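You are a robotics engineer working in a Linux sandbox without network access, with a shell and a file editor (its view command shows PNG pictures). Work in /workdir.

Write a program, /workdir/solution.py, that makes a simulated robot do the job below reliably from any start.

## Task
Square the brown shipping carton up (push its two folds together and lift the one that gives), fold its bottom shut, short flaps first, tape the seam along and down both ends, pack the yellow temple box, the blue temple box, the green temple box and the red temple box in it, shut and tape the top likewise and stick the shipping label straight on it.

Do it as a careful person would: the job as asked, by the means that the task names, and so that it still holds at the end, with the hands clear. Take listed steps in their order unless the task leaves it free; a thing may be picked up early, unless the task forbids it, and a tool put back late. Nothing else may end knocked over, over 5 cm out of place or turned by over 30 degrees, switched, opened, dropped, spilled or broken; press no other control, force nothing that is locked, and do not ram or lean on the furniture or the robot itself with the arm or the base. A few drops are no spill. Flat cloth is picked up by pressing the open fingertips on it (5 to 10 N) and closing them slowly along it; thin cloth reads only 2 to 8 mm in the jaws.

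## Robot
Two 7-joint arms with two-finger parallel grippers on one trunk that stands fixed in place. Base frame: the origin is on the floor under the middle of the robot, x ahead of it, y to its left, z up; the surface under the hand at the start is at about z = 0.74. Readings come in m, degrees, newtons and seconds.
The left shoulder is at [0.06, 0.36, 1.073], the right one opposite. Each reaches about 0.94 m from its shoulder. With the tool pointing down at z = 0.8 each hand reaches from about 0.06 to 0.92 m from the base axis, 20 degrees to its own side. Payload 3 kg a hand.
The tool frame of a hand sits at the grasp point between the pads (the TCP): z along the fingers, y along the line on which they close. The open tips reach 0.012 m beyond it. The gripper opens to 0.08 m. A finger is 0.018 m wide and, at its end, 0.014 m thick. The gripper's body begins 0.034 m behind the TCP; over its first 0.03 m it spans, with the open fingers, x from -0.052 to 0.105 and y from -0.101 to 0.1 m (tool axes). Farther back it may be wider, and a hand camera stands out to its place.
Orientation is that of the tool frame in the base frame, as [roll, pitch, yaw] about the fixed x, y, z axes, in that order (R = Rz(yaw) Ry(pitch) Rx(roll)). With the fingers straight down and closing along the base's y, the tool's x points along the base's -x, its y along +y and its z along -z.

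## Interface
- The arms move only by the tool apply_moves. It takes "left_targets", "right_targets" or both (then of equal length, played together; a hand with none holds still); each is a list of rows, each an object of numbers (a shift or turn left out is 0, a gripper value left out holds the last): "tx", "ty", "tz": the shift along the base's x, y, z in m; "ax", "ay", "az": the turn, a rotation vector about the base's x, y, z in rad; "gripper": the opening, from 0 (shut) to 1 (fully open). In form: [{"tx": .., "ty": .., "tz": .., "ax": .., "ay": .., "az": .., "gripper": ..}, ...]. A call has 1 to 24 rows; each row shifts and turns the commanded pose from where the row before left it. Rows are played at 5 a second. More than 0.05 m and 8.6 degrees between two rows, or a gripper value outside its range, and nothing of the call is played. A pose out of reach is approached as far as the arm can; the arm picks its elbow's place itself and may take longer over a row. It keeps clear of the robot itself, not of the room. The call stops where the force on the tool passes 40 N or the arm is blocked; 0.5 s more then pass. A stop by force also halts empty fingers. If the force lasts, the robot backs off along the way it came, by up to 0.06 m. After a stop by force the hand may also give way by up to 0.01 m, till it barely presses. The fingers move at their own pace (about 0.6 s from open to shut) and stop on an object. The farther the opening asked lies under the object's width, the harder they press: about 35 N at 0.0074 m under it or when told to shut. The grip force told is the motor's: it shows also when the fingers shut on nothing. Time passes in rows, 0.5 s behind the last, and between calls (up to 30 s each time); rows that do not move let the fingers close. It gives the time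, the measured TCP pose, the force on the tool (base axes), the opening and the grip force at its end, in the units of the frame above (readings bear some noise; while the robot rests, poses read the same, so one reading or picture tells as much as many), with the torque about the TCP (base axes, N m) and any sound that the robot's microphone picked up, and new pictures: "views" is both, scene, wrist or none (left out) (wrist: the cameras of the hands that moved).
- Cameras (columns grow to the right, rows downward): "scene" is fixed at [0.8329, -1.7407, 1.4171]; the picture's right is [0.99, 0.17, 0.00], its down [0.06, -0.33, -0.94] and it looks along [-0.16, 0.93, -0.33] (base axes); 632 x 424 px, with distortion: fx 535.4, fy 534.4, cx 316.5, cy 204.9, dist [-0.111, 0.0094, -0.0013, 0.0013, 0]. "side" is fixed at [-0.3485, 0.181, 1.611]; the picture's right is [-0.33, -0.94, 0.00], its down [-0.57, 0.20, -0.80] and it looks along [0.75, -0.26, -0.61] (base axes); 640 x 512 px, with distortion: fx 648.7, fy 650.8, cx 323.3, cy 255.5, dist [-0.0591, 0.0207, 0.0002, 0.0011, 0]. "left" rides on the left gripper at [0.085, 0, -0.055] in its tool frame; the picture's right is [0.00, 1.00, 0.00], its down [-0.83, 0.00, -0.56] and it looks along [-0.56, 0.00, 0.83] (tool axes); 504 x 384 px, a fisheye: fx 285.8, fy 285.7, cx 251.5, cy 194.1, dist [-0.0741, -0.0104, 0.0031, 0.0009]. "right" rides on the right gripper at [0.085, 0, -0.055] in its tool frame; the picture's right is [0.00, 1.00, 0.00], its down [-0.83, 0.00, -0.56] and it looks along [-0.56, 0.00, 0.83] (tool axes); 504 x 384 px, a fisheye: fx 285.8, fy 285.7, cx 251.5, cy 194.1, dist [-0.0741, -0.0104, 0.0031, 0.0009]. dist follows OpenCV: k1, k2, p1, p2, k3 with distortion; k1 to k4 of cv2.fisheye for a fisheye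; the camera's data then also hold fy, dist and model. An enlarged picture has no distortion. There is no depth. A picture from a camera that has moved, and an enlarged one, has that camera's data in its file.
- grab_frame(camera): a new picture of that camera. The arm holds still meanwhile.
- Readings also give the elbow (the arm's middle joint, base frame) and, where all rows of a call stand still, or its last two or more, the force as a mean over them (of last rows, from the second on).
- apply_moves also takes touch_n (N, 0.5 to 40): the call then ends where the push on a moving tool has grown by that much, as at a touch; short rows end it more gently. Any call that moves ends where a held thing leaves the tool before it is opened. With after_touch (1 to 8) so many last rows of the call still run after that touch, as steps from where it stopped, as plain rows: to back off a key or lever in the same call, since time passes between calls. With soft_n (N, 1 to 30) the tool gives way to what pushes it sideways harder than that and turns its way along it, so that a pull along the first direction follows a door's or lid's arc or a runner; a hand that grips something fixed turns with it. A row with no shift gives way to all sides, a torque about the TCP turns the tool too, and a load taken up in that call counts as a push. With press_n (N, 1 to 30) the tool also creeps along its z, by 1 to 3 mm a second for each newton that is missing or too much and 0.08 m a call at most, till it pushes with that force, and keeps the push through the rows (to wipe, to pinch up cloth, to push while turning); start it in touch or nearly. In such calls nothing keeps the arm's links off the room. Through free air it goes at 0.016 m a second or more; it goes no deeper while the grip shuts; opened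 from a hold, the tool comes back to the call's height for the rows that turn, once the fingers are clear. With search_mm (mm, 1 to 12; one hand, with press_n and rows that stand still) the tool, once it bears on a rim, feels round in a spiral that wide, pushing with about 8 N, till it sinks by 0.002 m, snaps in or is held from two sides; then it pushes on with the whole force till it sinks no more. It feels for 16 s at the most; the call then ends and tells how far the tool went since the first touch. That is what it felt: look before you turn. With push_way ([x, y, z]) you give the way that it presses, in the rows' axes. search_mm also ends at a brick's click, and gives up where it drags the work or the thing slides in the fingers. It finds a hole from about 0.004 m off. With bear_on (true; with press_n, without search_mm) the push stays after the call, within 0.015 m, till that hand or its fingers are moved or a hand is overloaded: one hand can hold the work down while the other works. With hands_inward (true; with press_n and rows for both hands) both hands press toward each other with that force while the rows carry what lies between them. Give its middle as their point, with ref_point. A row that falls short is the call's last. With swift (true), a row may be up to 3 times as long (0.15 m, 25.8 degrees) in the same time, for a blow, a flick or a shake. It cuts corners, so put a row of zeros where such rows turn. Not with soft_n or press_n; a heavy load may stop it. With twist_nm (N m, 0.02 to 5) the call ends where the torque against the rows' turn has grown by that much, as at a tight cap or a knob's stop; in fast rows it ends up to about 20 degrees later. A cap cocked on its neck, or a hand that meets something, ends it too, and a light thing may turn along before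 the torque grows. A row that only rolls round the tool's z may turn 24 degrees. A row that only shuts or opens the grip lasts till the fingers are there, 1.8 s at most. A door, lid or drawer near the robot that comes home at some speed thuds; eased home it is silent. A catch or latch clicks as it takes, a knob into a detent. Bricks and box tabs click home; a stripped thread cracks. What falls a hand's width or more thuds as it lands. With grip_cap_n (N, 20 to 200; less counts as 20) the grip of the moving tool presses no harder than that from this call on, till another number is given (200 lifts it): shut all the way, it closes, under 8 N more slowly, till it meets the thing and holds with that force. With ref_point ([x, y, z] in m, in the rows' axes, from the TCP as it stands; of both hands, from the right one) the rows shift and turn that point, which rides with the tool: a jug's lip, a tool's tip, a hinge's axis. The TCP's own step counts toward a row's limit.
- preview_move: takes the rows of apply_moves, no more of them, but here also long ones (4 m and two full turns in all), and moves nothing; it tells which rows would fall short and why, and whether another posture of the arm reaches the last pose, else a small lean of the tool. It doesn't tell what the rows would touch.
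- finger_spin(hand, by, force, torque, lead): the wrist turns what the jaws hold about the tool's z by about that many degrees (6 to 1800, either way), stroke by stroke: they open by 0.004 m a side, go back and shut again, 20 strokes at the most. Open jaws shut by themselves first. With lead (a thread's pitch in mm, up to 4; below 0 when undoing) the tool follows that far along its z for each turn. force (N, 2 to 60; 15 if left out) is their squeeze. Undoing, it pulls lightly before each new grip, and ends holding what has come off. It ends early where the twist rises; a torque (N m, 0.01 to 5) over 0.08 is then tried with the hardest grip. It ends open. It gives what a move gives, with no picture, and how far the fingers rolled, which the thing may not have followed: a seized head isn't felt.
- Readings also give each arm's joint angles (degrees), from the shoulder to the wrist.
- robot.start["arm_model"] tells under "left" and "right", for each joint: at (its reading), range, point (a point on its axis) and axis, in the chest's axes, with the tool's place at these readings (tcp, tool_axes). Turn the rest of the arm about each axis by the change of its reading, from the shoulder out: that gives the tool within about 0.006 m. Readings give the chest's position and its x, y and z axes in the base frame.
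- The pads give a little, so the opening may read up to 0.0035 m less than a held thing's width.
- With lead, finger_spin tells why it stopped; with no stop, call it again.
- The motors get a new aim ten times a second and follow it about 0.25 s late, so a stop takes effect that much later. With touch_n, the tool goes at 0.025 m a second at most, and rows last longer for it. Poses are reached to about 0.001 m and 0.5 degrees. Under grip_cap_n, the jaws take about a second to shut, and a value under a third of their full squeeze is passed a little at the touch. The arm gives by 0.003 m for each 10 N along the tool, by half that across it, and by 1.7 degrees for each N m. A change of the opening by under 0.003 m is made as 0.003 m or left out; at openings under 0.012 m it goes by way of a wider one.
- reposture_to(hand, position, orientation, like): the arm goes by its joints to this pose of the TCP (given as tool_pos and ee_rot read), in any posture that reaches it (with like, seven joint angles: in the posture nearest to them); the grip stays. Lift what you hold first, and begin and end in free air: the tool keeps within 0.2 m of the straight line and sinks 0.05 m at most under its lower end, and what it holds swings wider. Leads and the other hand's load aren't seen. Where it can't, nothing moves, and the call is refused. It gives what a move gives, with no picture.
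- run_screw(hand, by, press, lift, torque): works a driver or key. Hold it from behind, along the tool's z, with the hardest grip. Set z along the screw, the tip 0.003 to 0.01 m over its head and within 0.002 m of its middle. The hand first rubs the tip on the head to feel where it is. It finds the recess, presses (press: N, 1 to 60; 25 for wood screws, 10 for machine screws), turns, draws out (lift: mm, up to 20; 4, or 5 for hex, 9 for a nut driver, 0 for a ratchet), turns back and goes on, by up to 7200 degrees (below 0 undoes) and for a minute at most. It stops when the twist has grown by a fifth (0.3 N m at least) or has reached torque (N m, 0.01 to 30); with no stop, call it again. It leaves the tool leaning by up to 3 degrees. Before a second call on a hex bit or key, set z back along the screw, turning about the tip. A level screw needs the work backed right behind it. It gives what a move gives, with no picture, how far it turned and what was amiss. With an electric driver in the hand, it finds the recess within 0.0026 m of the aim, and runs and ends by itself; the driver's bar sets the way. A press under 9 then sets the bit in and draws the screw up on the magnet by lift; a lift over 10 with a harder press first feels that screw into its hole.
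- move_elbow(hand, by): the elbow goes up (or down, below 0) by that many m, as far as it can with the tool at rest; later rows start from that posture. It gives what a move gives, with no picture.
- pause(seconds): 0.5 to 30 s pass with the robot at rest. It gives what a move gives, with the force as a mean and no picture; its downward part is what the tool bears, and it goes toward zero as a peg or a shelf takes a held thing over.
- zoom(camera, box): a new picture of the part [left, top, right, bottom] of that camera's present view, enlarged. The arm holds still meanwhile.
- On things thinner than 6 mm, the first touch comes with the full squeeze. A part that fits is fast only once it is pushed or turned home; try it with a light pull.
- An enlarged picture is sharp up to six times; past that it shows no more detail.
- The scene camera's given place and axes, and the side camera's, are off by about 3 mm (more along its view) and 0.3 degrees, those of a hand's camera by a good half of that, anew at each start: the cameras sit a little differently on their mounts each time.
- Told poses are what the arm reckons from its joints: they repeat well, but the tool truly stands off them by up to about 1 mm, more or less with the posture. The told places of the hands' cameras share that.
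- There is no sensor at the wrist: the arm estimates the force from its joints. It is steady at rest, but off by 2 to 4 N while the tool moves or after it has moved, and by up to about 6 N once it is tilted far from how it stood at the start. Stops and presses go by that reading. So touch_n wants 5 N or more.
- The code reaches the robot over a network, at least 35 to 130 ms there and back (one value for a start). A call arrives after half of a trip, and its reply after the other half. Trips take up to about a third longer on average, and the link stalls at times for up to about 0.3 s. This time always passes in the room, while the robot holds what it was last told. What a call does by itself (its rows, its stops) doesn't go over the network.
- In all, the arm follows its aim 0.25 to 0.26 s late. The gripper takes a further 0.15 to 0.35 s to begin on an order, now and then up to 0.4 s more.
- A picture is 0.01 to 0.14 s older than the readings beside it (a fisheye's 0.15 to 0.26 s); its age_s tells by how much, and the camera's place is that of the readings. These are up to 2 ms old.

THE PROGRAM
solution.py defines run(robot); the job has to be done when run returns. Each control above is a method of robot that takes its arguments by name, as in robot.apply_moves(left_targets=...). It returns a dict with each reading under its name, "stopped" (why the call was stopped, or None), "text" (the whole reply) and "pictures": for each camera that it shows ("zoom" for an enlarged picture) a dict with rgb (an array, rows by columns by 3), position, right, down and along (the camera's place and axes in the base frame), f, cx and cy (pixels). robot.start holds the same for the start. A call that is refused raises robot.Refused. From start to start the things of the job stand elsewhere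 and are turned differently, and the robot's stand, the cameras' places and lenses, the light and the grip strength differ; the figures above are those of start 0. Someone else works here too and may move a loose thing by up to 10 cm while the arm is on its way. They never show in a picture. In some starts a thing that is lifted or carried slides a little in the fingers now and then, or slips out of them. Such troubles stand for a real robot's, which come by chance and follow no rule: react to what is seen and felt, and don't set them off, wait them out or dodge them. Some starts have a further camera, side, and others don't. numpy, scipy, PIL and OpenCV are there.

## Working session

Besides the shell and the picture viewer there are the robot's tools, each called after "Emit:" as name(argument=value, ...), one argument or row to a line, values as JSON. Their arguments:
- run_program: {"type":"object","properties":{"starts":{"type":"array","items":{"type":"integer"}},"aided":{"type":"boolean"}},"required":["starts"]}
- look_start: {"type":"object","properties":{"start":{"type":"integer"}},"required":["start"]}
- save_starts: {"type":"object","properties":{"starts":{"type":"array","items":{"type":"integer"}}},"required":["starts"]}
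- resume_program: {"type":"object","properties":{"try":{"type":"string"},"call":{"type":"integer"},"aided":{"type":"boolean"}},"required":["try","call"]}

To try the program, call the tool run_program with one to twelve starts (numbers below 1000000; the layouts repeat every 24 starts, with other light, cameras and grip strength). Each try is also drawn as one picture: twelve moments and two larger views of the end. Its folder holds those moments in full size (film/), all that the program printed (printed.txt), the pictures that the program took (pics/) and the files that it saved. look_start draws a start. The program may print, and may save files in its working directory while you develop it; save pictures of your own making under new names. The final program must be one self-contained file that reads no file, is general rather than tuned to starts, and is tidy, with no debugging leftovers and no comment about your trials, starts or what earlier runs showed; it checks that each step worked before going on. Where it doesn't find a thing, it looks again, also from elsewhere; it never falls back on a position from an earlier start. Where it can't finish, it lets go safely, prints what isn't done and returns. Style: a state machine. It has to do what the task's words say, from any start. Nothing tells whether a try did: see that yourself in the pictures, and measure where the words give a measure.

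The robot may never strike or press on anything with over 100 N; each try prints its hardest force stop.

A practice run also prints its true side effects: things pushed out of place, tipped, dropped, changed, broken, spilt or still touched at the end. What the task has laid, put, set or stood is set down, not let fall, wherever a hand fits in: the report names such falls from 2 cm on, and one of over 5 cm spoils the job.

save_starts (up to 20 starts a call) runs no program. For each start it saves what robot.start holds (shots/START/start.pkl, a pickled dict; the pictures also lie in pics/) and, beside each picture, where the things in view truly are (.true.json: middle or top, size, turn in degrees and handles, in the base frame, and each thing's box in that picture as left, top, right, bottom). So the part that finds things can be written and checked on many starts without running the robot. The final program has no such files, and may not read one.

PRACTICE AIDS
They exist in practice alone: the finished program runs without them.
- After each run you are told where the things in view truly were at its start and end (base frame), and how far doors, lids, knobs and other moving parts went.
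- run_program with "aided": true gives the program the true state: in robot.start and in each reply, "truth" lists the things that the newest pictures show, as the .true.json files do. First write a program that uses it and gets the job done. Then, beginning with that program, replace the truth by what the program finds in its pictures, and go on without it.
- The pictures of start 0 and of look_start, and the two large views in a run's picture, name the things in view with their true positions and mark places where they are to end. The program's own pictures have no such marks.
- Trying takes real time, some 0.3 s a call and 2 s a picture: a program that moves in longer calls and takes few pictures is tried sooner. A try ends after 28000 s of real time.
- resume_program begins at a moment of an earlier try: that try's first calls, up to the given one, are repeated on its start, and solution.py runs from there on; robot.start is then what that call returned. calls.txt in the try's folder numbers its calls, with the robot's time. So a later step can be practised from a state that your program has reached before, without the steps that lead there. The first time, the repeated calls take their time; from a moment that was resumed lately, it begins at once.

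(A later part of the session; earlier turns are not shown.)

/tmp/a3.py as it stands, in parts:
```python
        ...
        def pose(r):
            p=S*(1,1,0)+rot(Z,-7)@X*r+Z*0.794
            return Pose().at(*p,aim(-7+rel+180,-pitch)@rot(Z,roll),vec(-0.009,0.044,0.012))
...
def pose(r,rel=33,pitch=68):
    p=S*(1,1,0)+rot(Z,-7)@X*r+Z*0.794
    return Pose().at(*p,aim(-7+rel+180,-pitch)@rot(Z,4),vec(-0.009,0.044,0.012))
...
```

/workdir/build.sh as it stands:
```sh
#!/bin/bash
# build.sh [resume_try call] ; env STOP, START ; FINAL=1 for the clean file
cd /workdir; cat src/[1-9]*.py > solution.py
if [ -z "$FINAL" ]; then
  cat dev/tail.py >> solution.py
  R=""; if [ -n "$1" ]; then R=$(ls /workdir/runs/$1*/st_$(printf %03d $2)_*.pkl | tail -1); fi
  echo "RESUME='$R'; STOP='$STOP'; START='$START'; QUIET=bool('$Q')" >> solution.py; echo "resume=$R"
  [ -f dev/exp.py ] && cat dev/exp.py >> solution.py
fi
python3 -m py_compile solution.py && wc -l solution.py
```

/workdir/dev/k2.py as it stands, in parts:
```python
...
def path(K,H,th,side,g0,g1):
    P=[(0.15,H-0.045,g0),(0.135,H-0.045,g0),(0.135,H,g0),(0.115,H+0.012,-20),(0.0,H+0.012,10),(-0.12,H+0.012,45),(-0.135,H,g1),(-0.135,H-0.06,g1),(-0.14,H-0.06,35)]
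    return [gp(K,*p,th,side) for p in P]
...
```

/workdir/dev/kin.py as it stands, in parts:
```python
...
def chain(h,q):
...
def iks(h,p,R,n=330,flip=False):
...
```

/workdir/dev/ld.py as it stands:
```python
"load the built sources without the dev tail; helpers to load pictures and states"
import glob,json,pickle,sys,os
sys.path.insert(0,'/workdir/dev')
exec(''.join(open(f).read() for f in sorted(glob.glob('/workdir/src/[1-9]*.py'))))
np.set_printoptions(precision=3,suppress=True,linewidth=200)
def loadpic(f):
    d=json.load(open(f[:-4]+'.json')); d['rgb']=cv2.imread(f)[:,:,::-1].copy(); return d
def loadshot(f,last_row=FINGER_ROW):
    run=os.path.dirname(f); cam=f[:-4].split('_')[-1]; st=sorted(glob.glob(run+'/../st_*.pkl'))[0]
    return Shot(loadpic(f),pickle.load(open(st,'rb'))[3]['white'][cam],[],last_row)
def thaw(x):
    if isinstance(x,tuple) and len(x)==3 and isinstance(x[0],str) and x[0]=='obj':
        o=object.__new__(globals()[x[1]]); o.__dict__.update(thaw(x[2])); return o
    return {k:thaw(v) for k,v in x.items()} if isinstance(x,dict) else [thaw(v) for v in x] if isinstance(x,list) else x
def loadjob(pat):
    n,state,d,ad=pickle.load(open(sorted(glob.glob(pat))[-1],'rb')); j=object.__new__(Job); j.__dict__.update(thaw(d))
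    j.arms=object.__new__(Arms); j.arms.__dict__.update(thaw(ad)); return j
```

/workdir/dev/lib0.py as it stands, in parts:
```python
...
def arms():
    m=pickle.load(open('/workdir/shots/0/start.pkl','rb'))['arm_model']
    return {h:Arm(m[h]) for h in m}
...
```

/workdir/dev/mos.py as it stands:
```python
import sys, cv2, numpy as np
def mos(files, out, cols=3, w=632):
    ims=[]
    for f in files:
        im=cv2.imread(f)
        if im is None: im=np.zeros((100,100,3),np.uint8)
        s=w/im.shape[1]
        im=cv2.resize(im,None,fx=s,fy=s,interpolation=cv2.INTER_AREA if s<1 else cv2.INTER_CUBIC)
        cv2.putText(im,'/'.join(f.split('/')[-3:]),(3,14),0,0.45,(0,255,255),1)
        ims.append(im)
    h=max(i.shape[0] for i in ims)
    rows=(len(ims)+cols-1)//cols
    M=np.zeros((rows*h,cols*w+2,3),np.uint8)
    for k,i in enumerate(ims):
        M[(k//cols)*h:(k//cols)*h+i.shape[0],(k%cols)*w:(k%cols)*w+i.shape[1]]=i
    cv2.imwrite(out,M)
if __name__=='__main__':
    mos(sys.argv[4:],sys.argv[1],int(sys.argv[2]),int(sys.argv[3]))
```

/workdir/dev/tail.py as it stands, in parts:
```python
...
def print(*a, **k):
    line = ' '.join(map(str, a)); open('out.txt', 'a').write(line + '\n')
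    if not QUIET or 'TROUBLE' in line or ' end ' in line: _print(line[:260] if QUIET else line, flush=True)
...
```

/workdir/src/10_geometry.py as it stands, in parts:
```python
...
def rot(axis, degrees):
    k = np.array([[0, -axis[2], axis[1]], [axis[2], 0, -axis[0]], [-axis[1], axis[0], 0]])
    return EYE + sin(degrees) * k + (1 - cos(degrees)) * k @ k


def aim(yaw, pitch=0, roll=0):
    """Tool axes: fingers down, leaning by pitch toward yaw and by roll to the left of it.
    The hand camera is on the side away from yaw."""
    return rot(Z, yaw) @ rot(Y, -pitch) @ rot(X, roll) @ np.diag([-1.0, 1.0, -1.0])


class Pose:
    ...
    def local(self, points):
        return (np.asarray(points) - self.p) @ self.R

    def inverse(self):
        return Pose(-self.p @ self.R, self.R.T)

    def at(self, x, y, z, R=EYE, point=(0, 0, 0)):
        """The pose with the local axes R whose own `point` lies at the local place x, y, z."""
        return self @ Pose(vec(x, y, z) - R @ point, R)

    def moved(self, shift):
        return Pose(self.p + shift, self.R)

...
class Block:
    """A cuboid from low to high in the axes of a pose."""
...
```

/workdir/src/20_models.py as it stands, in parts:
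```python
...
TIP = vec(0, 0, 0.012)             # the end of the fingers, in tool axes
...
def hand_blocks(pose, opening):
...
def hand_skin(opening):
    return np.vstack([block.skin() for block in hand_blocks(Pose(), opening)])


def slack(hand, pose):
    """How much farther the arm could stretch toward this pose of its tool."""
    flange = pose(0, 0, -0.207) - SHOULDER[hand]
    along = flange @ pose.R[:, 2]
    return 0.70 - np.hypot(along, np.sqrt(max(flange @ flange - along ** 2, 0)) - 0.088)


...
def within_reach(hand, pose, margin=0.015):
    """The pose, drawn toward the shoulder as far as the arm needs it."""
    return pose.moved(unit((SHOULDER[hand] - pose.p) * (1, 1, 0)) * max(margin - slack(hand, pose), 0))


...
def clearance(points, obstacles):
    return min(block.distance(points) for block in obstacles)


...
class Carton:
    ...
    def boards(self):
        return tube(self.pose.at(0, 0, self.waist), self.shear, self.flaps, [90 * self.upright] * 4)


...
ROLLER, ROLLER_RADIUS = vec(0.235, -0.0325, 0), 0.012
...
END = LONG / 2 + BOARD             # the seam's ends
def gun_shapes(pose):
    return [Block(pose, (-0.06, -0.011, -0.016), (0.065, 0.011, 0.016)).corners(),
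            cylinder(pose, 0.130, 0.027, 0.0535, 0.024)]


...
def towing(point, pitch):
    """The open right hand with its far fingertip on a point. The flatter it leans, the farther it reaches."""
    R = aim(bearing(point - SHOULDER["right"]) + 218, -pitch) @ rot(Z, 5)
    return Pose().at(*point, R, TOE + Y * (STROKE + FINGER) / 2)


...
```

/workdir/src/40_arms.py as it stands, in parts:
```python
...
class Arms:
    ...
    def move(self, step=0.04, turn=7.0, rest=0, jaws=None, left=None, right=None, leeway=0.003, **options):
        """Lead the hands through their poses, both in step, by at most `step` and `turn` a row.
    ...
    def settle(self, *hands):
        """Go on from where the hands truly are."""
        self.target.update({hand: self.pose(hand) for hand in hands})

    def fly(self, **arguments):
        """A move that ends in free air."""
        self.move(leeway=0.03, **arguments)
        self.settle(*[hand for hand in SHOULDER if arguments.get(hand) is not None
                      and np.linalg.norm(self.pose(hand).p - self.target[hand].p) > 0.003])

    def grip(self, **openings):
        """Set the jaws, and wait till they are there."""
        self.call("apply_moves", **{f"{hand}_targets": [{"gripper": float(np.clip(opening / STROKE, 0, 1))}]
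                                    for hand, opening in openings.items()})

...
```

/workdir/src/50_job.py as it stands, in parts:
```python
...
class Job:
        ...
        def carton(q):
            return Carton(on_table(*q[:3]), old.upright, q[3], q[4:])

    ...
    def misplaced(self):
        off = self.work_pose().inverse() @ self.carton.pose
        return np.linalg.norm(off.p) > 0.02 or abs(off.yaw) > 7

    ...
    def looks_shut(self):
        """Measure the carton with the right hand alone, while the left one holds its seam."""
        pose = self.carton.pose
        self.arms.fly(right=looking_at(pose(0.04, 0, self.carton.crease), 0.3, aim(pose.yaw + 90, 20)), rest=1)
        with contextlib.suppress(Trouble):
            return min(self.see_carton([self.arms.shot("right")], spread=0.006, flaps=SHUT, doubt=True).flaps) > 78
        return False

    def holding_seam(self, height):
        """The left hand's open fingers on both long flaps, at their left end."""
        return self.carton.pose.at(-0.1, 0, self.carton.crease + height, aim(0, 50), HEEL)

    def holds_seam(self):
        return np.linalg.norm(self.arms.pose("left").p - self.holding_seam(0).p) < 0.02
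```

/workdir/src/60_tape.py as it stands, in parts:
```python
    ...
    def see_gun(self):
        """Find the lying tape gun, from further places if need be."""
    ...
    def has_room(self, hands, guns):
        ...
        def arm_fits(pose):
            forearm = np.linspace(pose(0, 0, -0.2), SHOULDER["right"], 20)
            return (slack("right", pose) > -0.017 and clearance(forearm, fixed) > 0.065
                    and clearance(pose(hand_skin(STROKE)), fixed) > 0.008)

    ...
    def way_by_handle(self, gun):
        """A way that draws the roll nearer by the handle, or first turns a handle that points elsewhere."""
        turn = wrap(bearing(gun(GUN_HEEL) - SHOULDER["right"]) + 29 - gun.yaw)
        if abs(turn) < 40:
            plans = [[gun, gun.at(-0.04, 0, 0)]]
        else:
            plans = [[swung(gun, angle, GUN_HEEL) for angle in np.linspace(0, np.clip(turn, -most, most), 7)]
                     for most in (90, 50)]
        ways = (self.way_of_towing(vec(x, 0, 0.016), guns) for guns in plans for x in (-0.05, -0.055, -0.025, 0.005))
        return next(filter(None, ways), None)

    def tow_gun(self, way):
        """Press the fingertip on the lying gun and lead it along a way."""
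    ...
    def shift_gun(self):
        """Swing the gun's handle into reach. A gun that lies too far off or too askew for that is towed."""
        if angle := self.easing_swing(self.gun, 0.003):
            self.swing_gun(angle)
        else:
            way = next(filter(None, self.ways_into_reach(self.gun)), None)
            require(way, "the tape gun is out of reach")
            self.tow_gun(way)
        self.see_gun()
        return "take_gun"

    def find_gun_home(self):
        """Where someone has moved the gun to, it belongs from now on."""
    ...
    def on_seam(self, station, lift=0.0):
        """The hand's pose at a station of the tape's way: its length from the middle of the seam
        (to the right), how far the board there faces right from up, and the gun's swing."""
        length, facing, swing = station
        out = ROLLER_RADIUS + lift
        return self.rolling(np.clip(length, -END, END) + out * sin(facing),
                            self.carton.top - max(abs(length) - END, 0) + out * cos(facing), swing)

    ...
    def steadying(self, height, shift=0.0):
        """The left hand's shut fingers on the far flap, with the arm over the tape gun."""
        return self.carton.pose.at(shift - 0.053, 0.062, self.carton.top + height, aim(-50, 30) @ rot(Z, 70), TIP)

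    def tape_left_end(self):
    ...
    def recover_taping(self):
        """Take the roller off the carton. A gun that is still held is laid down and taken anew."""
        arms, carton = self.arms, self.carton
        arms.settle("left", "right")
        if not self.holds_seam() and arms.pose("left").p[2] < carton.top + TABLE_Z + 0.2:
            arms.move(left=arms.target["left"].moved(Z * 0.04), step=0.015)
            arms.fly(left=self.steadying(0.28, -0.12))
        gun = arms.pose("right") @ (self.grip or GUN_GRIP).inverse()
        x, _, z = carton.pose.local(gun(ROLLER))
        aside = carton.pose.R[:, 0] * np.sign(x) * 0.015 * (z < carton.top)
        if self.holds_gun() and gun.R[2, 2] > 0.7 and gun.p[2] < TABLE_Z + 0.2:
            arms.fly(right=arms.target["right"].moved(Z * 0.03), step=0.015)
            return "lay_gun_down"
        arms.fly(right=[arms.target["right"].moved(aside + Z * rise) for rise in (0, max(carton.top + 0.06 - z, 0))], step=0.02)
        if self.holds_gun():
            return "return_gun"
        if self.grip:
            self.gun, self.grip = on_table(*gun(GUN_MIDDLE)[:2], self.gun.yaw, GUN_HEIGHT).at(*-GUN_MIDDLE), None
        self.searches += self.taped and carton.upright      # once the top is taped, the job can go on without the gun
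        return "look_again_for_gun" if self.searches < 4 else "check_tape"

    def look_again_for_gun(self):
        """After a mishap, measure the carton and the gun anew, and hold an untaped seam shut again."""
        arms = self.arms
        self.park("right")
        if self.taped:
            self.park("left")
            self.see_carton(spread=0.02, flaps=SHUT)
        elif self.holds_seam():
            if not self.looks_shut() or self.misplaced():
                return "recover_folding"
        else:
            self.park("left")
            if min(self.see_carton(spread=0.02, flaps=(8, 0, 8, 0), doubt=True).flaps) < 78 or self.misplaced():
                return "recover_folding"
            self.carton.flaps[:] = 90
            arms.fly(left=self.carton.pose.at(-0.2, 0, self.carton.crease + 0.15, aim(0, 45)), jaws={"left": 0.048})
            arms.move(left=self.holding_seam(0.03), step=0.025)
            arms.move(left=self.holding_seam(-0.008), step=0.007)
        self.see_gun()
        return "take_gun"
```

```bash
cd /workdir; cat > /tmp/b5.py <<'EOF'
import sys; sys.path.insert(0,'/workdir/dev')
from ins import *
import kin
j=loadjob('runs/096_start30/st_249_tape_left_end.pkl'); c=j.carton
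R=[j.on_seam((-END-d,-90,82),0) for d in (0.005,0.06)]+[j.on_seam((-END,-30,82),0.008),j.on_seam((0.01-END,0,82),0.009),j.on_seam((-END-0.06,-90,82),0.02)]
guns=[h@j.grip.inverse() for h in R]
obs=[b for h in R for b in hand_blocks(h,0.022)]; gobs=[Block(g,(0.075,-0.045,-0.03),(0.25,0.081,0.03)) for g in guns]
gpts=np.vstack([np.vstack(gun_shapes(g)+[g(ROLLER)]) for g in guns])
print('gun pts range',c.pose.local(gpts).min(0),c.pose.local(gpts).max(0)); print('right hand',[c.pose.local(h.p) for h in R[:2]],c.pose.R.T@R[0].R)
for x in (-0.053,-0.07):
 for yaw in (-50,-42,-34,-26,-18):
  for pitch in (30,36,42):
    P=lambda h: c.pose.at(x,0.062,c.top+h,aim(yaw,pitch)@rot(Z,70),TIP)
    p=P(-0.0065); Q=kin.iks('left',p.p,p.R); Q=Q[(Q[:,1]>0)&(np.abs(Q[:,2])<60)&(Q[:,5]>30)] if len(Q) else Q
    s=''
    if len(Q):
        q=Q[np.argmin(np.abs(Q[:,2]-10))]; pts,_=kin.chain('left',q); fore=np.linspace(pts[0][3],pts[0][4],12); s=f"fore-hand {clearance(np.vstack([fore,pts[0][5]]),obs):.3f} q{np.round(q)}"
    print(x,yaw,pitch,f"slack {slack('left',P(0.07)):.3f} {slack('left',p):.3f} hand-gun {clearance(gpts,hand_blocks(p,0)):.3f} hand-hand {clearance(p(hand_skin(0)),obs):.3f} hand-carton {clearance(P(0.0)(hand_skin(0)[hand_skin(0)[:,2]<-0.03]),c.boards()):.3f}",s)
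EOF
python3 /tmp/b5.py
```

```text
gun pts range [-0.4448 -0.0233  0.1288] [-0.1135  0.0263  0.3364]
right hand [array([-0.3165, -0.0012,  0.242 ]), array([-0.3165, -0.0012,  0.187 ])] [[ 0.8585 -0.1392  0.4935]
 [-0.4981  0.0021  0.8671]
 [-0.1217 -0.9903 -0.0675]]
-0.053 -50 30 slack -0.039 -0.032 hand-gun 0.049 hand-hand 0.151 hand-carton 0.018 
-0.053 -50 36 slack -0.033 -0.027 hand-gun 0.052 hand-hand 0.151 hand-carton 0.013 
-0.053 -50 42 slack -0.027 -0.023 hand-gun 0.055 hand-hand 0.153 hand-carton 0.007 
-0.053 -42 30 slack -0.025 -0.019 hand-gun 0.040 hand-hand 0.134 hand-carton 0.016 fore-hand 0.056 q[  32.   72.   12.   30.   18.   67. -141.]
-0.053 -42 36 slack -0.016 -0.011 hand-gun 0.042 hand-hand 0.135 hand-carton 0.010 fore-hand 0.066 q[  31.   66.   10.   43.   28.   60. -148.]
-0.053 -42 42 slack -0.009 -0.005 hand-gun 0.046 hand-hand 0.135 hand-carton 0.004 fore-hand 0.074 q[  29.   64.   12.   48.   34.   56. -154.]
-0.053 -34 30 slack -0.013 -0.007 hand-gun 0.034 hand-hand 0.116 hand-carton 0.014 fore-hand 0.058 q[  32.   63.   10.   48.   19.   55. -136.]
-0.053 -34 36 slack -0.002 0.003 hand-gun 0.034 hand-hand 0.117 hand-carton 0.008 fore-hand 0.060 q[  31.   60.   10.   54.   28.   50. -143.]
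-0.053 -34 42 slack 0.008 0.011 hand-gun 0.036 hand-hand 0.117 hand-carton 0.003 fore-hand 0.060 q[  31.   58.    9.   58.   38.   47. -151.]
-0.053 -26 30 slack -0.002 0.004 hand-gun 0.022 hand-hand 0.102 hand-carton 0.014 fore-hand 0.050 q[  33.   59.    9.   56.   20.   47. -129.]
-0.053 -26 36 slack 0.011 0.015 hand-gun 0.026 hand-hand 0.101 hand-carton 0.008 fore-hand 0.050 q[  31.   56.   11.   61.   27.   41. -136.]
-0.053 -26 42 slack 0.022 0.024 hand-gun 0.029 hand-hand 0.098 hand-carton 0.004 fore-hand 0.046 q[  32.   55.    9.   65.   39.   38. -146.]
-0.053 -18 30 slack 0.008 0.013 hand-gun 0.010 hand-hand 0.093 hand-carton 0.014 fore-hand 0.041 q[  33.   56.    9.   61.   17.   41. -120.]
-0.053 -18 36 slack 0.022 0.025 hand-gun 0.011 hand-hand 0.091 hand-carton 0.008 fore-hand 0.036 q[  32.   54.   10.   66.   25.   34. -128.]
-0.053 -18 42 slack 0.034 0.035 hand-gun 0.013 hand-hand 0.081 hand-carton 0.003 fore-hand 0.029 q[  34.   53.    8.   69.   40.   30. -140.]
-0.07 -50 30 slack -0.024 -0.017 hand-gun 0.040 hand-hand 0.138 hand-carton 0.023 fore-hand 0.071 q[  31.   68.   11.   36.   20.   69. -150.]
-0.07 -50 36 slack -0.017 -0.012 hand-gun 0.043 hand-hand 0.139 hand-carton 0.018 fore-hand 0.081 q[  29.   65.   12.   42.   26.   65. -155.]
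-0.07 -50 42 slack -0.012 -0.008 hand-gun 0.046 hand-hand 0.141 hand-carton 0.014 fore-hand 0.085 q[  29.   64.    8.   46.   37.   64. -161.]
-0.07 -42 30 slack -0.010 -0.003 hand-gun 0.032 hand-hand 0.123 hand-carton 0.022 fore-hand 0.071 q[  30.   61.   11.   50.   21.   58. -145.]
-0.07 -42 36 slack -0.001 0.004 hand-gun 0.035 hand-hand 0.124 hand-carton 0.017 fore-hand 0.075 q[  29.   59.   11.   55.   29.   55. -151.]
-0.07 -42 42 slack 0.007 0.010 hand-gun 0.038 hand-hand 0.124 hand-carton 0.013 fore-hand 0.077 q[  29.   58.   10.   58.   39.   53. -158.]
-0.07 -34 30 slack 0.003 0.009 hand-gun 0.022 hand-hand 0.105 hand-carton 0.021 fore-hand 0.062 q[  32.   56.    9.   58.   23.   51. -139.]
-0.07 -34 36 slack 0.014 0.018 hand-gun 0.026 hand-hand 0.106 hand-carton 0.016 fore-hand 0.063 q[  30.   55.   10.   63.   31.   47. -146.]
-0.07 -34 42 slack 0.023 0.026 hand-gun 0.028 hand-hand 0.106 hand-carton 0.012 fore-hand 0.065 q[  30.   54.   10.   66.   40.   44. -154.]
-0.07 -26 30 slack 0.014 0.020 hand-gun 0.017 hand-hand 0.089 hand-carton 0.021 fore-hand 0.053 q[  32.   54.   10.   64.   21.   44. -131.]
-0.07 -26 36 slack 0.027 0.030 hand-gun 0.018 hand-hand 0.089 hand-carton 0.016 fore-hand 0.052 q[  31.   52.   11.   69.   30.   39. -139.]
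-0.07 -26 42 slack 0.038 0.040 hand-gun 0.018 hand-hand 0.087 hand-carton 0.012 fore-hand 0.049 q[  31.   51.   10.   71.   42.   36. -149.]
-0.07 -18 30 slack 0.024 0.029 hand-gun 0.008 hand-hand 0.078 hand-carton 0.022 fore-hand 0.044 q[  32.   52.   10.   69.   18.   38. -122.]
-0.07 -18 36 slack 0.037 0.041 hand-gun 0.009 hand-hand 0.076 hand-carton 0.017 fore-hand 0.038 q[  32.   50.   10.   73.   28.   32. -131.]
-0.07 -18 42 slack 0.049 0.051 hand-gun 0.009 hand-hand 0.070 hand-carton 0.013 fore-hand 0.027 q[  37.   49.    2.   75.   50.   31. -146.]
```

```bash
cd /workdir; python3 - <<'EOF'
def sub(f,a,b,n=1):
    s=open(f).read(); assert s.count(a)>=1,(f,a); open(f,'w').write(s.replace(a,b) if n==0 else s.replace(a,b,n))
f='src/60_tape.py'
sub(f,'''        """The left hand's shut fingers on the far flap, with the arm over the tape gun."""
        return self.carton.pose.at(shift - 0.053, 0.062, self.carton.top + height, aim(-50, 30) @ rot(Z, 70), TIP)
''','''        """The left hand's shut fingers on the far flap, with the arm over the tape gun. They lean
        more where the carton stands farther off."""

        def leaning(more, x, z):
            return self.carton.pose.at(x - 0.053 - 0.002 * more, 0.062, self.carton.top + z + 0.0002 * more,
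                                       aim(1.6 * more - 50, 30 + more) @ rot(Z, 70), TIP)

        return leaning(next((more for more in range(14) if slack("left", leaning(more, 0, 0.07)) > 0.012), 14), shift, height)
''')
sub(f,'''            arms.move(left=arms.target["left"].moved(Z * 0.04), step=0.015)
            arms.fly(left=self.steadying(0.28, -0.12))
        gun''','''            arms.fly(left=within_reach("left", arms.target["left"].moved(Z * 0.04)), step=0.015)
            arms.fly(left=self.steadying(0.28, -0.12))
        gun''')
sub(f,'slack("right", pose) > -0.017','slack("right", pose) > -0.018')
sub(f,'(-0.05, -0.055, -0.025, 0.005)','(-0.052, -0.057, -0.025, 0.005)')
sub(f,'''            self.tow_gun(way)
        self.see_gun()
''','''            self.tow_gun(way)
            if not self.taped:
                self.press_seam()
        self.see_gun()
''')
sub(f,'''            if not self.looks_shut() or self.misplaced():
                return "recover_folding"
        else:''','''            self.press_seam()
            if not self.looks_shut() or self.misplaced():
                return "recover_folding"
        else:''')
sub(f,'''            arms.move(left=self.holding_seam(0.03), step=0.025)
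            arms.move(left=self.holding_seam(-0.008), step=0.007)
''','''            self.press_seam()
''')
sub('src/50_job.py','''    def holds_seam(self):''','''    def press_seam(self):
        """Bear on the seam anew, from above it: a stop of either hand relaxes the left one."""
        self.arms.move(left=self.holding_seam(0.025), step=0.025)
        self.arms.settle("left")
        self.arms.move(left=self.holding_seam(-0.008), step=0.007)

    def holds_seam(self):''')
sub('src/20_models.py','SHOULDER["right"]) + 218','SHOULDER["right"]) + 215')
EOF
python3 dev/gt.py | grep -E "^(6|180) "; Q= ./build.sh 096_start30 249; grep -n "off = \|abs(off.yaw)" src/50_job.py
```

```text
resume=/workdir/runs/096_start30/st_249_tape_left_end.pkl
2222 solution.py
228:        off = self.work_pose().inverse() @ self.carton.pose
229:        return np.linalg.norm(off.p) > 0.02 or abs(off.yaw) > 7Traceback (most recent call last):
  File "<string>", line 653, in call
AttributeError: 'Arms' object has no attribute 'robot'

During handling of the above exception, another exception occurred:

Traceback (most recent call last):
  File "/workdir/dev/gt.py", line 28, in <module>
    t=time.time(); ok,o=sim(j,j.gun); n=len(o); k=sim.j
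                        ~~~^^^^^^^^^
  File "/workdir/dev/gt.py", line 18, in sim
    try: j.shift_gun()
         ~~~~~~~~~~~^^
  File "<string>", line 1222, in shift_gun
  File "<string>", line 1109, in press_seam
  File "<string>", line 703, in move
  File "<string>", line 654, in call
AttributeError: 'Arms' object has no attribute 'robot'
```

Emit:
resume_program(
  try="096_start30",
  call=249,
  aided=true,
)

```text
start 30: the program ran to its end; ended at 1383 s after 410 calls; force stops 0; side effects: none; picture: runs/097_start30/film.png
truly, at the start (base frame, m): yellow temple box middle [0.541, -0.151, 0.757], turned 47.0 degrees; brown shipping carton inside top [0.629, -0.294, 0.828], turned -45.0 degrees; blue temple box middle [0.46, -0.143, 0.757], turned -134.0 degrees; green temple box middle [0.645, -0.045, 0.757], turned 23.0 degrees; red temple box middle [0.536, 0.006, 0.757], turned 40.0 degrees; shipping label middle [0.689, 0.113, 0.815], turned -43.0 degrees; brown shipping carton left bottom flap middle [0.572, -0.3, 0.749], turned to 0.0 degrees (shut 90.0, open 0.0); brown shipping carton front bottom flap middle [0.594, -0.328, 0.742], turned to 0.0 degrees (shut 90.0, open 0.0); brown shipping carton left wall middle [0.637, -0.237, 0.749], turned to 2.0 degrees (shut 90.0, open 0.0); brown shipping carton left top flap middle [0.701, -0.174, 0.749], turned to 0.0 degrees (shut 90.0, open 0.0); label feeder middle [0.706, 0.133, 0.777], turned -43.0 degrees; brown shipping carton front top flap middle [0.728, -0.196, 0.742], turned to 0.0 degrees (shut 90.0, open 0.0); brown shipping carton back bottom flap middle [0.714, -0.449, 0.752], turned to 0.0 degrees (shut 90.0, open 0.0); brown shipping carton back wall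 middle [0.78, -0.383, 0.752], turned to 178.0 degrees (shut 90.0, open 0.0); brown shipping carton right bottom flap middle [0.741, -0.471, 0.745], turned to -0.0 degrees (shut 90.0, open 0.0); brown shipping carton right wall middle [0.805, -0.409, 0.745], turned to 2.0 degrees (shut 90.0, open 0.0)
truly, at the end (base frame, m): brown shipping carton middle [0.695, -0.183, 0.792], turned -59.0 degrees; yellow temple box middle [0.582, -0.138, 0.764], turned 33.0 degrees; brown shipping carton inside top [0.621, -0.227, 0.748], turned -59.0 degrees; blue temple box middle [0.683, -0.303, 0.764], turned -150.0 degrees; green temple box middle [0.606, -0.173, 0.764], turned 33.0 degrees; red temple box middle [0.644, -0.23, 0.762], turned 31.0 degrees; shipping label middle [0.666, -0.219, 0.845], turned 31.0 degrees; brown shipping carton back top flap middle [0.586, -0.253, 0.843], turned to 90.0 degrees (shut 90.0, open 0.0); brown shipping carton right top flap middle [0.662, -0.297, 0.839], turned to 89.9 degrees (shut 90.0, open 0.0); brown shipping carton back wall middle [0.549, -0.276, 0.792], turned to 91.3 degrees (shut 90.0, open 0.0); brown shipping carton right wall middle [0.685, -0.333, 0.792], turned to 88.7 degrees (shut 90.0, open 0.0); brown shipping carton front top flap middle [0.658, -0.205, 0.843], turned to 90.1 degrees (shut 90.0, open 0.0); brown shipping carton left top flap middle [0.582, -0.161, 0.839], turned to 89.9 degrees (shut 90.0, open 0.0)
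truly, parts that move: brown shipping carton left bottom flap turns from 90 (shut) to 0 (open) degrees: 0 at the start, -0.4 to 130.7 on the way, 89.7 at the end; brown shipping carton front bottom flap turns from 90 (shut) to 0 (open) degrees: 0 at the start, -1.4 to 90.3 on the way, 90 at the end; brown shipping carton left wall turns from 90 (shut) to 0 (open) degrees: 2 at the start, 2 to 131.6 on the way, 88.7 at the end; brown shipping carton left top flap turns from 90 (shut) to 0 (open) degrees: 0 at the start, -1 to 131.5 on the way, 89.9 at the end; brown shipping carton front top flap turns from 90 (shut) to 0 (open) degrees: 0 at the start, -3.2 to 90.4 on the way, 90.1 at the end; brown shipping carton back bottom flap turns from 90 (shut) to 0 (open) degrees: 0 at the start, -5.7 to 90.3 on the way, 90 at the end; brown shipping carton back wall turns from 90 (shut) to 0 (open) degrees: 178 at the start, 48.4 to 178 on the way, 91.3 at the end; brown shipping carton right bottom flap turns from 90 (shut) to 0 (open) degrees: -0 at the start, -0.2 to 130.1 on the way, 89.7 at the end
40 lag2.8 F3.7 d0.0
  530-534 lay 154..126 depth0.0 w21.8 q[-68 78 65 87 22 45 -45] cart[0 -1] -0.3 rr
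536 tape_seam t=1107 real=729
  536-538 lay 100..100 depth2.5 w21.8 q[-77 63 74 113 20 22 -56] cart[0 -1] -0.3 r
  538-540 lay 75..75 depth2.5 w21.8 q[-80 58 80 124 18 10 -59] cart[0 -1] -0.3 r
  543-544 lay 60..60 depth2.5 w21.8 q[-82 67 78 128 -44 5 -11] cart[0 -1] -0.3 r
  546-547 lay 45..45 depth2.5 w21.8 q[-83 70 80 127 -84 9 20] cart[0 -1] -0.3 r
  548-549 lay 30..30 depth2.5 w21.8 q[-84 72 84 129 -105 15 35] cart[0 -1] -0.3 r
  549-550 lay 15..15 depth2.5 w21.8 q[-83 72 85 130 -111 17 40] cart[0 -1] -0.3 r
  550-552 lay -10..-10 depth2.5 w21.8 q[-83 73 88 134 -120 22 48] cart[0 -1] -0.3 r
  555-562 lay -114..-114 depth2.5 w21.8 q[-74 70 97 146 -136 44 66] cart[0 -1] -0.3 rrrrr
562 tape_left_end t=1154 real=809
    567 free lag0.3 F1.2 cant0
  568 inhand d[1 0 0] piv0.0 s0.56 w21.8 grip38 err h[-1 0 1] c[-1 -1 0]
    571 bear -128 lag3.3 F7.8 d5.6
    572 bear -141 lag3.4 F8.1 d5.6
    573 bear -154 lag3.3 F5.4 d5.6
  569-574 lay -166..-166 depth5.6 w21.8 q[-1 50 58 140 -145 104 64] cart[0 -1] -0.3 rrr
579 return_gun t=1183 real=847
585 lay_gun_down t=1200 real=865
  586 inhand d[2 -0 -0] piv0.0 s0.51 w21.8 grip39 err h[0 0 1] c[0 -1 0]
591 check_tape t=1210 real=877
  596 see d[2 -1] y-58.6 sh91 fl[90 90 90 90] s0.90 err[1 0] -0.4 Kt90 Ft90 Lt90 Lw89 Rb90 Rt90 
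  596 bare 0
596 tidy_gun t=1223 real=889
  598 gun y14 moved[66 -29 0] slack9 s0.83 err[-1 -2 0] 0
  604 gun y-23 moved[36 -4 0] slack49 s0.82 err[-1 1 0] -0
606 TROUBLE tidy_gun stopped in row 4 (right hand): the arm was blocked (forearm on something outside); the commanded pose is now the measured one ['tidy_gun:1459', 'swing_gun:1162']
  606  Kb90 Kt90 Fb90 Ft90 Lt90 Lw89 Rb90 Rt90  l[-219 -52 417] F[1 -1 -1] w0 e1 r[316 -6 74] F[-1 -0 1] w80 e0
606 recover_labelling t=1246 real=905
612 take_label t=1260 real=915
  616 see d[-0 -1] y-58.9 sh91 fl[90 90 90 90] s0.85 err[1 1] -0.1 Kb90 Kt90 Ft90 Lb90 Lt90 Lw89 Rt90 
630 lay_label t=1293 real=946
641 press_label t=1324 real=997
  644 see d[3 1] y-59.1 sh92 fl[90 90 90 90] s0.94 err[-1 -1] 0.1 Kt90 Fb90 Ft90 Lb90 Lt90 Lw89 Rt90 
  644 stuck [13 43] -0.0 s0.98 true[12 42 105] 0 tilt0
  658 see d[0 0] y-58.9 sh92 fl[90 90 90 90] s0.95 err[-1 -1] -0.1 Kb90 Kt90 Fb90 Ft90 Lb90 Lt90 Lw89 Rb90 Rt90 
  658 stuck [13 42] 0.0 s0.99 true[12 42 105] 0 tilt0
659 end None real=1057 ['put the tape gun back'] {'pick_box': 5, 'shift_box': 1, 'take_gun': 4}
```

```bash
cd /workdir; grep -v "bear \|lay \|inhand\|free lag" runs/097_start30/out.txt | cut -c1-170 | head -90
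```

```text
249 tape_left_end t=513 real=0
268 return_gun t=545 real=45
274 lay_gun_down t=561 real=67
280 check_tape t=569 real=80
  285 see d[6 4] y-54.5 sh89 fl[90 90 90 90] s0.88 err[-1 -1] 0.5 Kb90 Fb90 Lb90 Lw89 Rb90 
  285 bare 0
285 turn_over t=581 real=96
  290 see d[-1 -1] y-54.5 sh89 fl[90 90 90 90] s0.88 err[1 0] 0.5 Kb90 Fb90 Lb90 Lw89 Rb90 
  306 carried gap-7 skew-1.3 N12.1 F[2 -89 23] lag0 n306
  312 see d[0 2] y-78.8 sh92 fl[1 1 1 1] s0.74 err[1 -0] 0.8 Kb90 Lw89 Rb90 
314 check_packing t=648 real=166
  316 see d[0 -1] y-78.3 sh91 fl[1 1 2 1] s0.71 err[1 0] 0.3 Kb90 Fb90 Lb90 Lw89 
  316 inside  | true 
316 pick_box t=650 real=170
  318 boxes y[-0 -1]-0 b[1 -1]-0 g[1 -1]0 r[0 -1]-0
  320 boxes y[1 -0]-0 b[1 -1]0 g[-0 0]0 r[-1 -1]-0
324 shift_box t=669 real=191
330 check_packing t=677 real=199
  332 see d[-0 1] y-78.3 sh91 fl[1 1 2 1] s0.69 err[1 -0] 0.3 Kb90 Fb90 Lb90 Lw89 
  332 inside  | true 
332 pick_box t=680 real=205
  334 boxes MOVED yellow[18 12 0] y[-0 -1]1 b[1 -2]-0 g[1 -0]0 r[0 -2]-0
  336 boxes y[-0 -0]0 b[0 -2]-1 g[-1 -1]1 r[-1 -2]-0
340 place_box t=697 real=224
  343 held c[5 -0 10] tilt6 s0.84 w42 true[4 -1 12]
  343 see d[1 -1] y-78.5 sh91 fl[1 0 2 1] s0.81 err[0 1] 0.5 Kb90 Fb90 Lb90 Lw89 
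356 check_packing t=732 real=259
  358 see d[-6 3] y-79.8 sh91 fl[1 0 1 0] s0.68 err[0 -0] -0.2 Kb90 Fb90 Lw89 Rb90 
  358 inside y[-88 -41] | true y[-63 14 24]-0
358 pick_box t=734 real=264
  360 boxes b[1 -1]-0 g[0 -0]0 r[-1 -1]-0
  362 boxes b[1 -1]0 g[-0 0]0 r[-1 -1]-0
366 place_box t=752 real=284
  369 held c[4 0 12] tilt7 s0.76 w42 true[3 -0 13]
  369 see d[0 -1] y-79.7 sh91 fl[1 0 1 0] s0.82 err[0 1] -0.3 Kb90 Fb90 Lb90 Lw89 
382 check_packing t=788 real=321
  384 see d[-0 1] y-79.8 sh91 fl[1 0 1 0] s0.73 err[0 -0] -0.2 Kb90 Fb90 Lb90 Lw89 
  384 inside y[-121 -71] b[69 114] | true y[-95 14 24]2 b[95 14 24]-1
384 pick_box t=790 real=326
  386 boxes g[1 -0]0 r[0 -1]-0
  388 boxes g[2 0]0
392 place_box t=807 real=347
  395 held c[4 0 12] tilt7 s0.78 w42 true[3 0 14]
  395 see d[1 0] y-79.7 sh91 fl[1 0 1 0] s0.85 err[-0 -0] -0.3 Kb90 Fb90 Lb90 Lw89 
408 check_packing t=842 real=390
  410 see d[-7 1] y-79.2 sh91 fl[1 -0 1 0] s0.73 err[1 -1] 0.2 Fb90 Lw89 Rb90 
  410 inside y[-124 -78] b[70 114] g[-77 -35] | true y[-98 12 24]2 b[96 13 24]-1 g[-56 15 24]2
410 pick_box t=844 real=396
  412 boxes r[0 -0]-0
  414 boxes r[0 -0]-0
418 place_box t=859 real=411
  421 held c[4 -0 12] tilt6 s0.87 w42 true[3 -0 13]
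  421 see d[0 -0] y-79.2 sh91 fl[0 -0 1 -0] s0.84 err[2 -1] 0.2 Kb90 Fb90 Lb90 Lw89 
428 check_packing t=885 real=439
  430 see d[1 -0] y-79.3 sh91 fl[0 -0 1 -0] s0.73 err[1 -1] 0.3 Kb90 Fb90 Lw89 
  430 inside y[-124 -78] b[70 114] g[-78 -35] r[-9 35] | true y[-99 13 24]2 b[95 14 24]-1 g[-57 15 24]2 r[17 17 22]0
430 bring_back t=886 real=444
  433 see d[1 1] y-79.7 sh91 fl[0 0 1 -0] s0.74 err[-1 -2] 0.7 Kb90 Lw89 Rb90 
  445 carried gap-7 skew-1.2 N12.7 F[3 -86 23] lag-0 n445
  451 see d[2 -0] y-59.7 sh91 fl[0 0 1 0] s0.69 err[0 -1] -0.3 Kb90 Lb90 Lw89 
451 fold_short_flaps t=923 real=488
  463 see d[-0 -0] y-59.7 sh91 fl[1 71 0 0] s0.74 err[1 1] -0.3 Kb90 Lb90 Lw89 Rt69 
  473 see d[0 0] y-59.9 sh91 fl[-0 71 0 71] s0.72 err[-0 -1] -0.1 Kb90 Lb90 Lt68 Lw89 Rt69 
473 fold_long_flaps t=974 real=542
  487 see d[-0 1] y-58.8 sh91 fl[90 90 90 90] s0.90 err[2 -1] -0.2 Kb90 Kt90 Fb90 Ft90 Lb90 Lt90 Lw89 Rt90 
487 find_gun_home t=1006 real=579
  489 gun y-42 moved[-98 -101 0] slack68 s0.82 
489 take_gun t=1011 real=588
489 shift_gun t=1011 real=588
  489-496 tow 7 from[779 -435 802] to[794 -517 802] slack136
  500 gun y-15 moved[37 -15 0] slack52 s0.81 
500 take_gun t=1037 real=621
500 shift_gun t=1037 real=621
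502 TROUBLE shift_gun stopped in row 5 (right hand): the arm was blocked (forearm on something outside); the commanded pose is now the measured one ['shift_gun:1216', 'sw
  502  Kb90 Kt88 Fb90 Ft87 Lb90 Lt90 Lw89 Rt90  l[-103 1 122] F[2 -2 6] w48 e12 r[307 -24 40] F[-2 0 2] w0 e0
502 recover_taping t=1042 real=625
503 look_again_for_gun t=1046 real=629
  508 see d[-0 0] y-58.7 sh91 fl[90 90 90 90] s0.88 err[2 -2] -0.3 Kb90 Kt90 Fb90 Ft90 Lb90 Lt90 Lw89 Rt90 
  510 gun y-14 moved[38 -15 0] slack51 s0.82 
510 take_gun t=1056 real=645
510 shift_gun t=1056 real=645
  516 gun y14 moved[64 -32 0] slack13 s0.84 
516 take_gun t=1068 real=659
522 bring_gun t=1079 real=676
526 tape_right_end t=1091 real=697
536 tape_seam t=1107 real=729
562 tape_left_end t=1154 real=809
579 return_gun t=1183 real=847
585 lay_gun_down t=1200 real=865
591 check_tape t=1210 real=877
```

```bash
cd /workdir; ls runs/097_start30/film; ls runs/097_start30/pics | grep -c true; ls runs/097_start30/pics | grep png | tr '\n' ' ' | cut -c1-700; python3 dev/mos.py /tmp/m.png 3 560 $(ls runs/097_start30/film/*.png | head -9)
```

```text
00_0s.png
01_44s.png
02_97s.png
03_139s.png
04_225s.png
05_318s.png
06_490s.png
07_685s.png
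08_844s.png
09_993s.png
10_1223s.png
11_1383s.png
0
299_right.png 320_right.png 330_left.png 331_right.png 333_left.png 335_left.png 336_right.png 358_left.png 359_right.png 364_right.png 366_right.png 368_right.png 380_right.png 383_right.png 385_right.png 392_right.png 408_right.png 410_right.png 412_right.png 419_right.png 435_right.png 437_right.png 439_right.png 447_right.png 463_right.png 465_right.png 467_right.png 474_right.png 483_right.png 486_left.png 487_right.png 504_left.png 505_right.png 517_left.png 518_right.png 527_left.png 528_right.png 543_right.png 545_right.png 556_right.png 565_right.png 567_right.png 573_right.png 575_right.png 579_right.png 586_right.png 627_right.png 645_right.png 655_left.png 656_right.png 658_right
```

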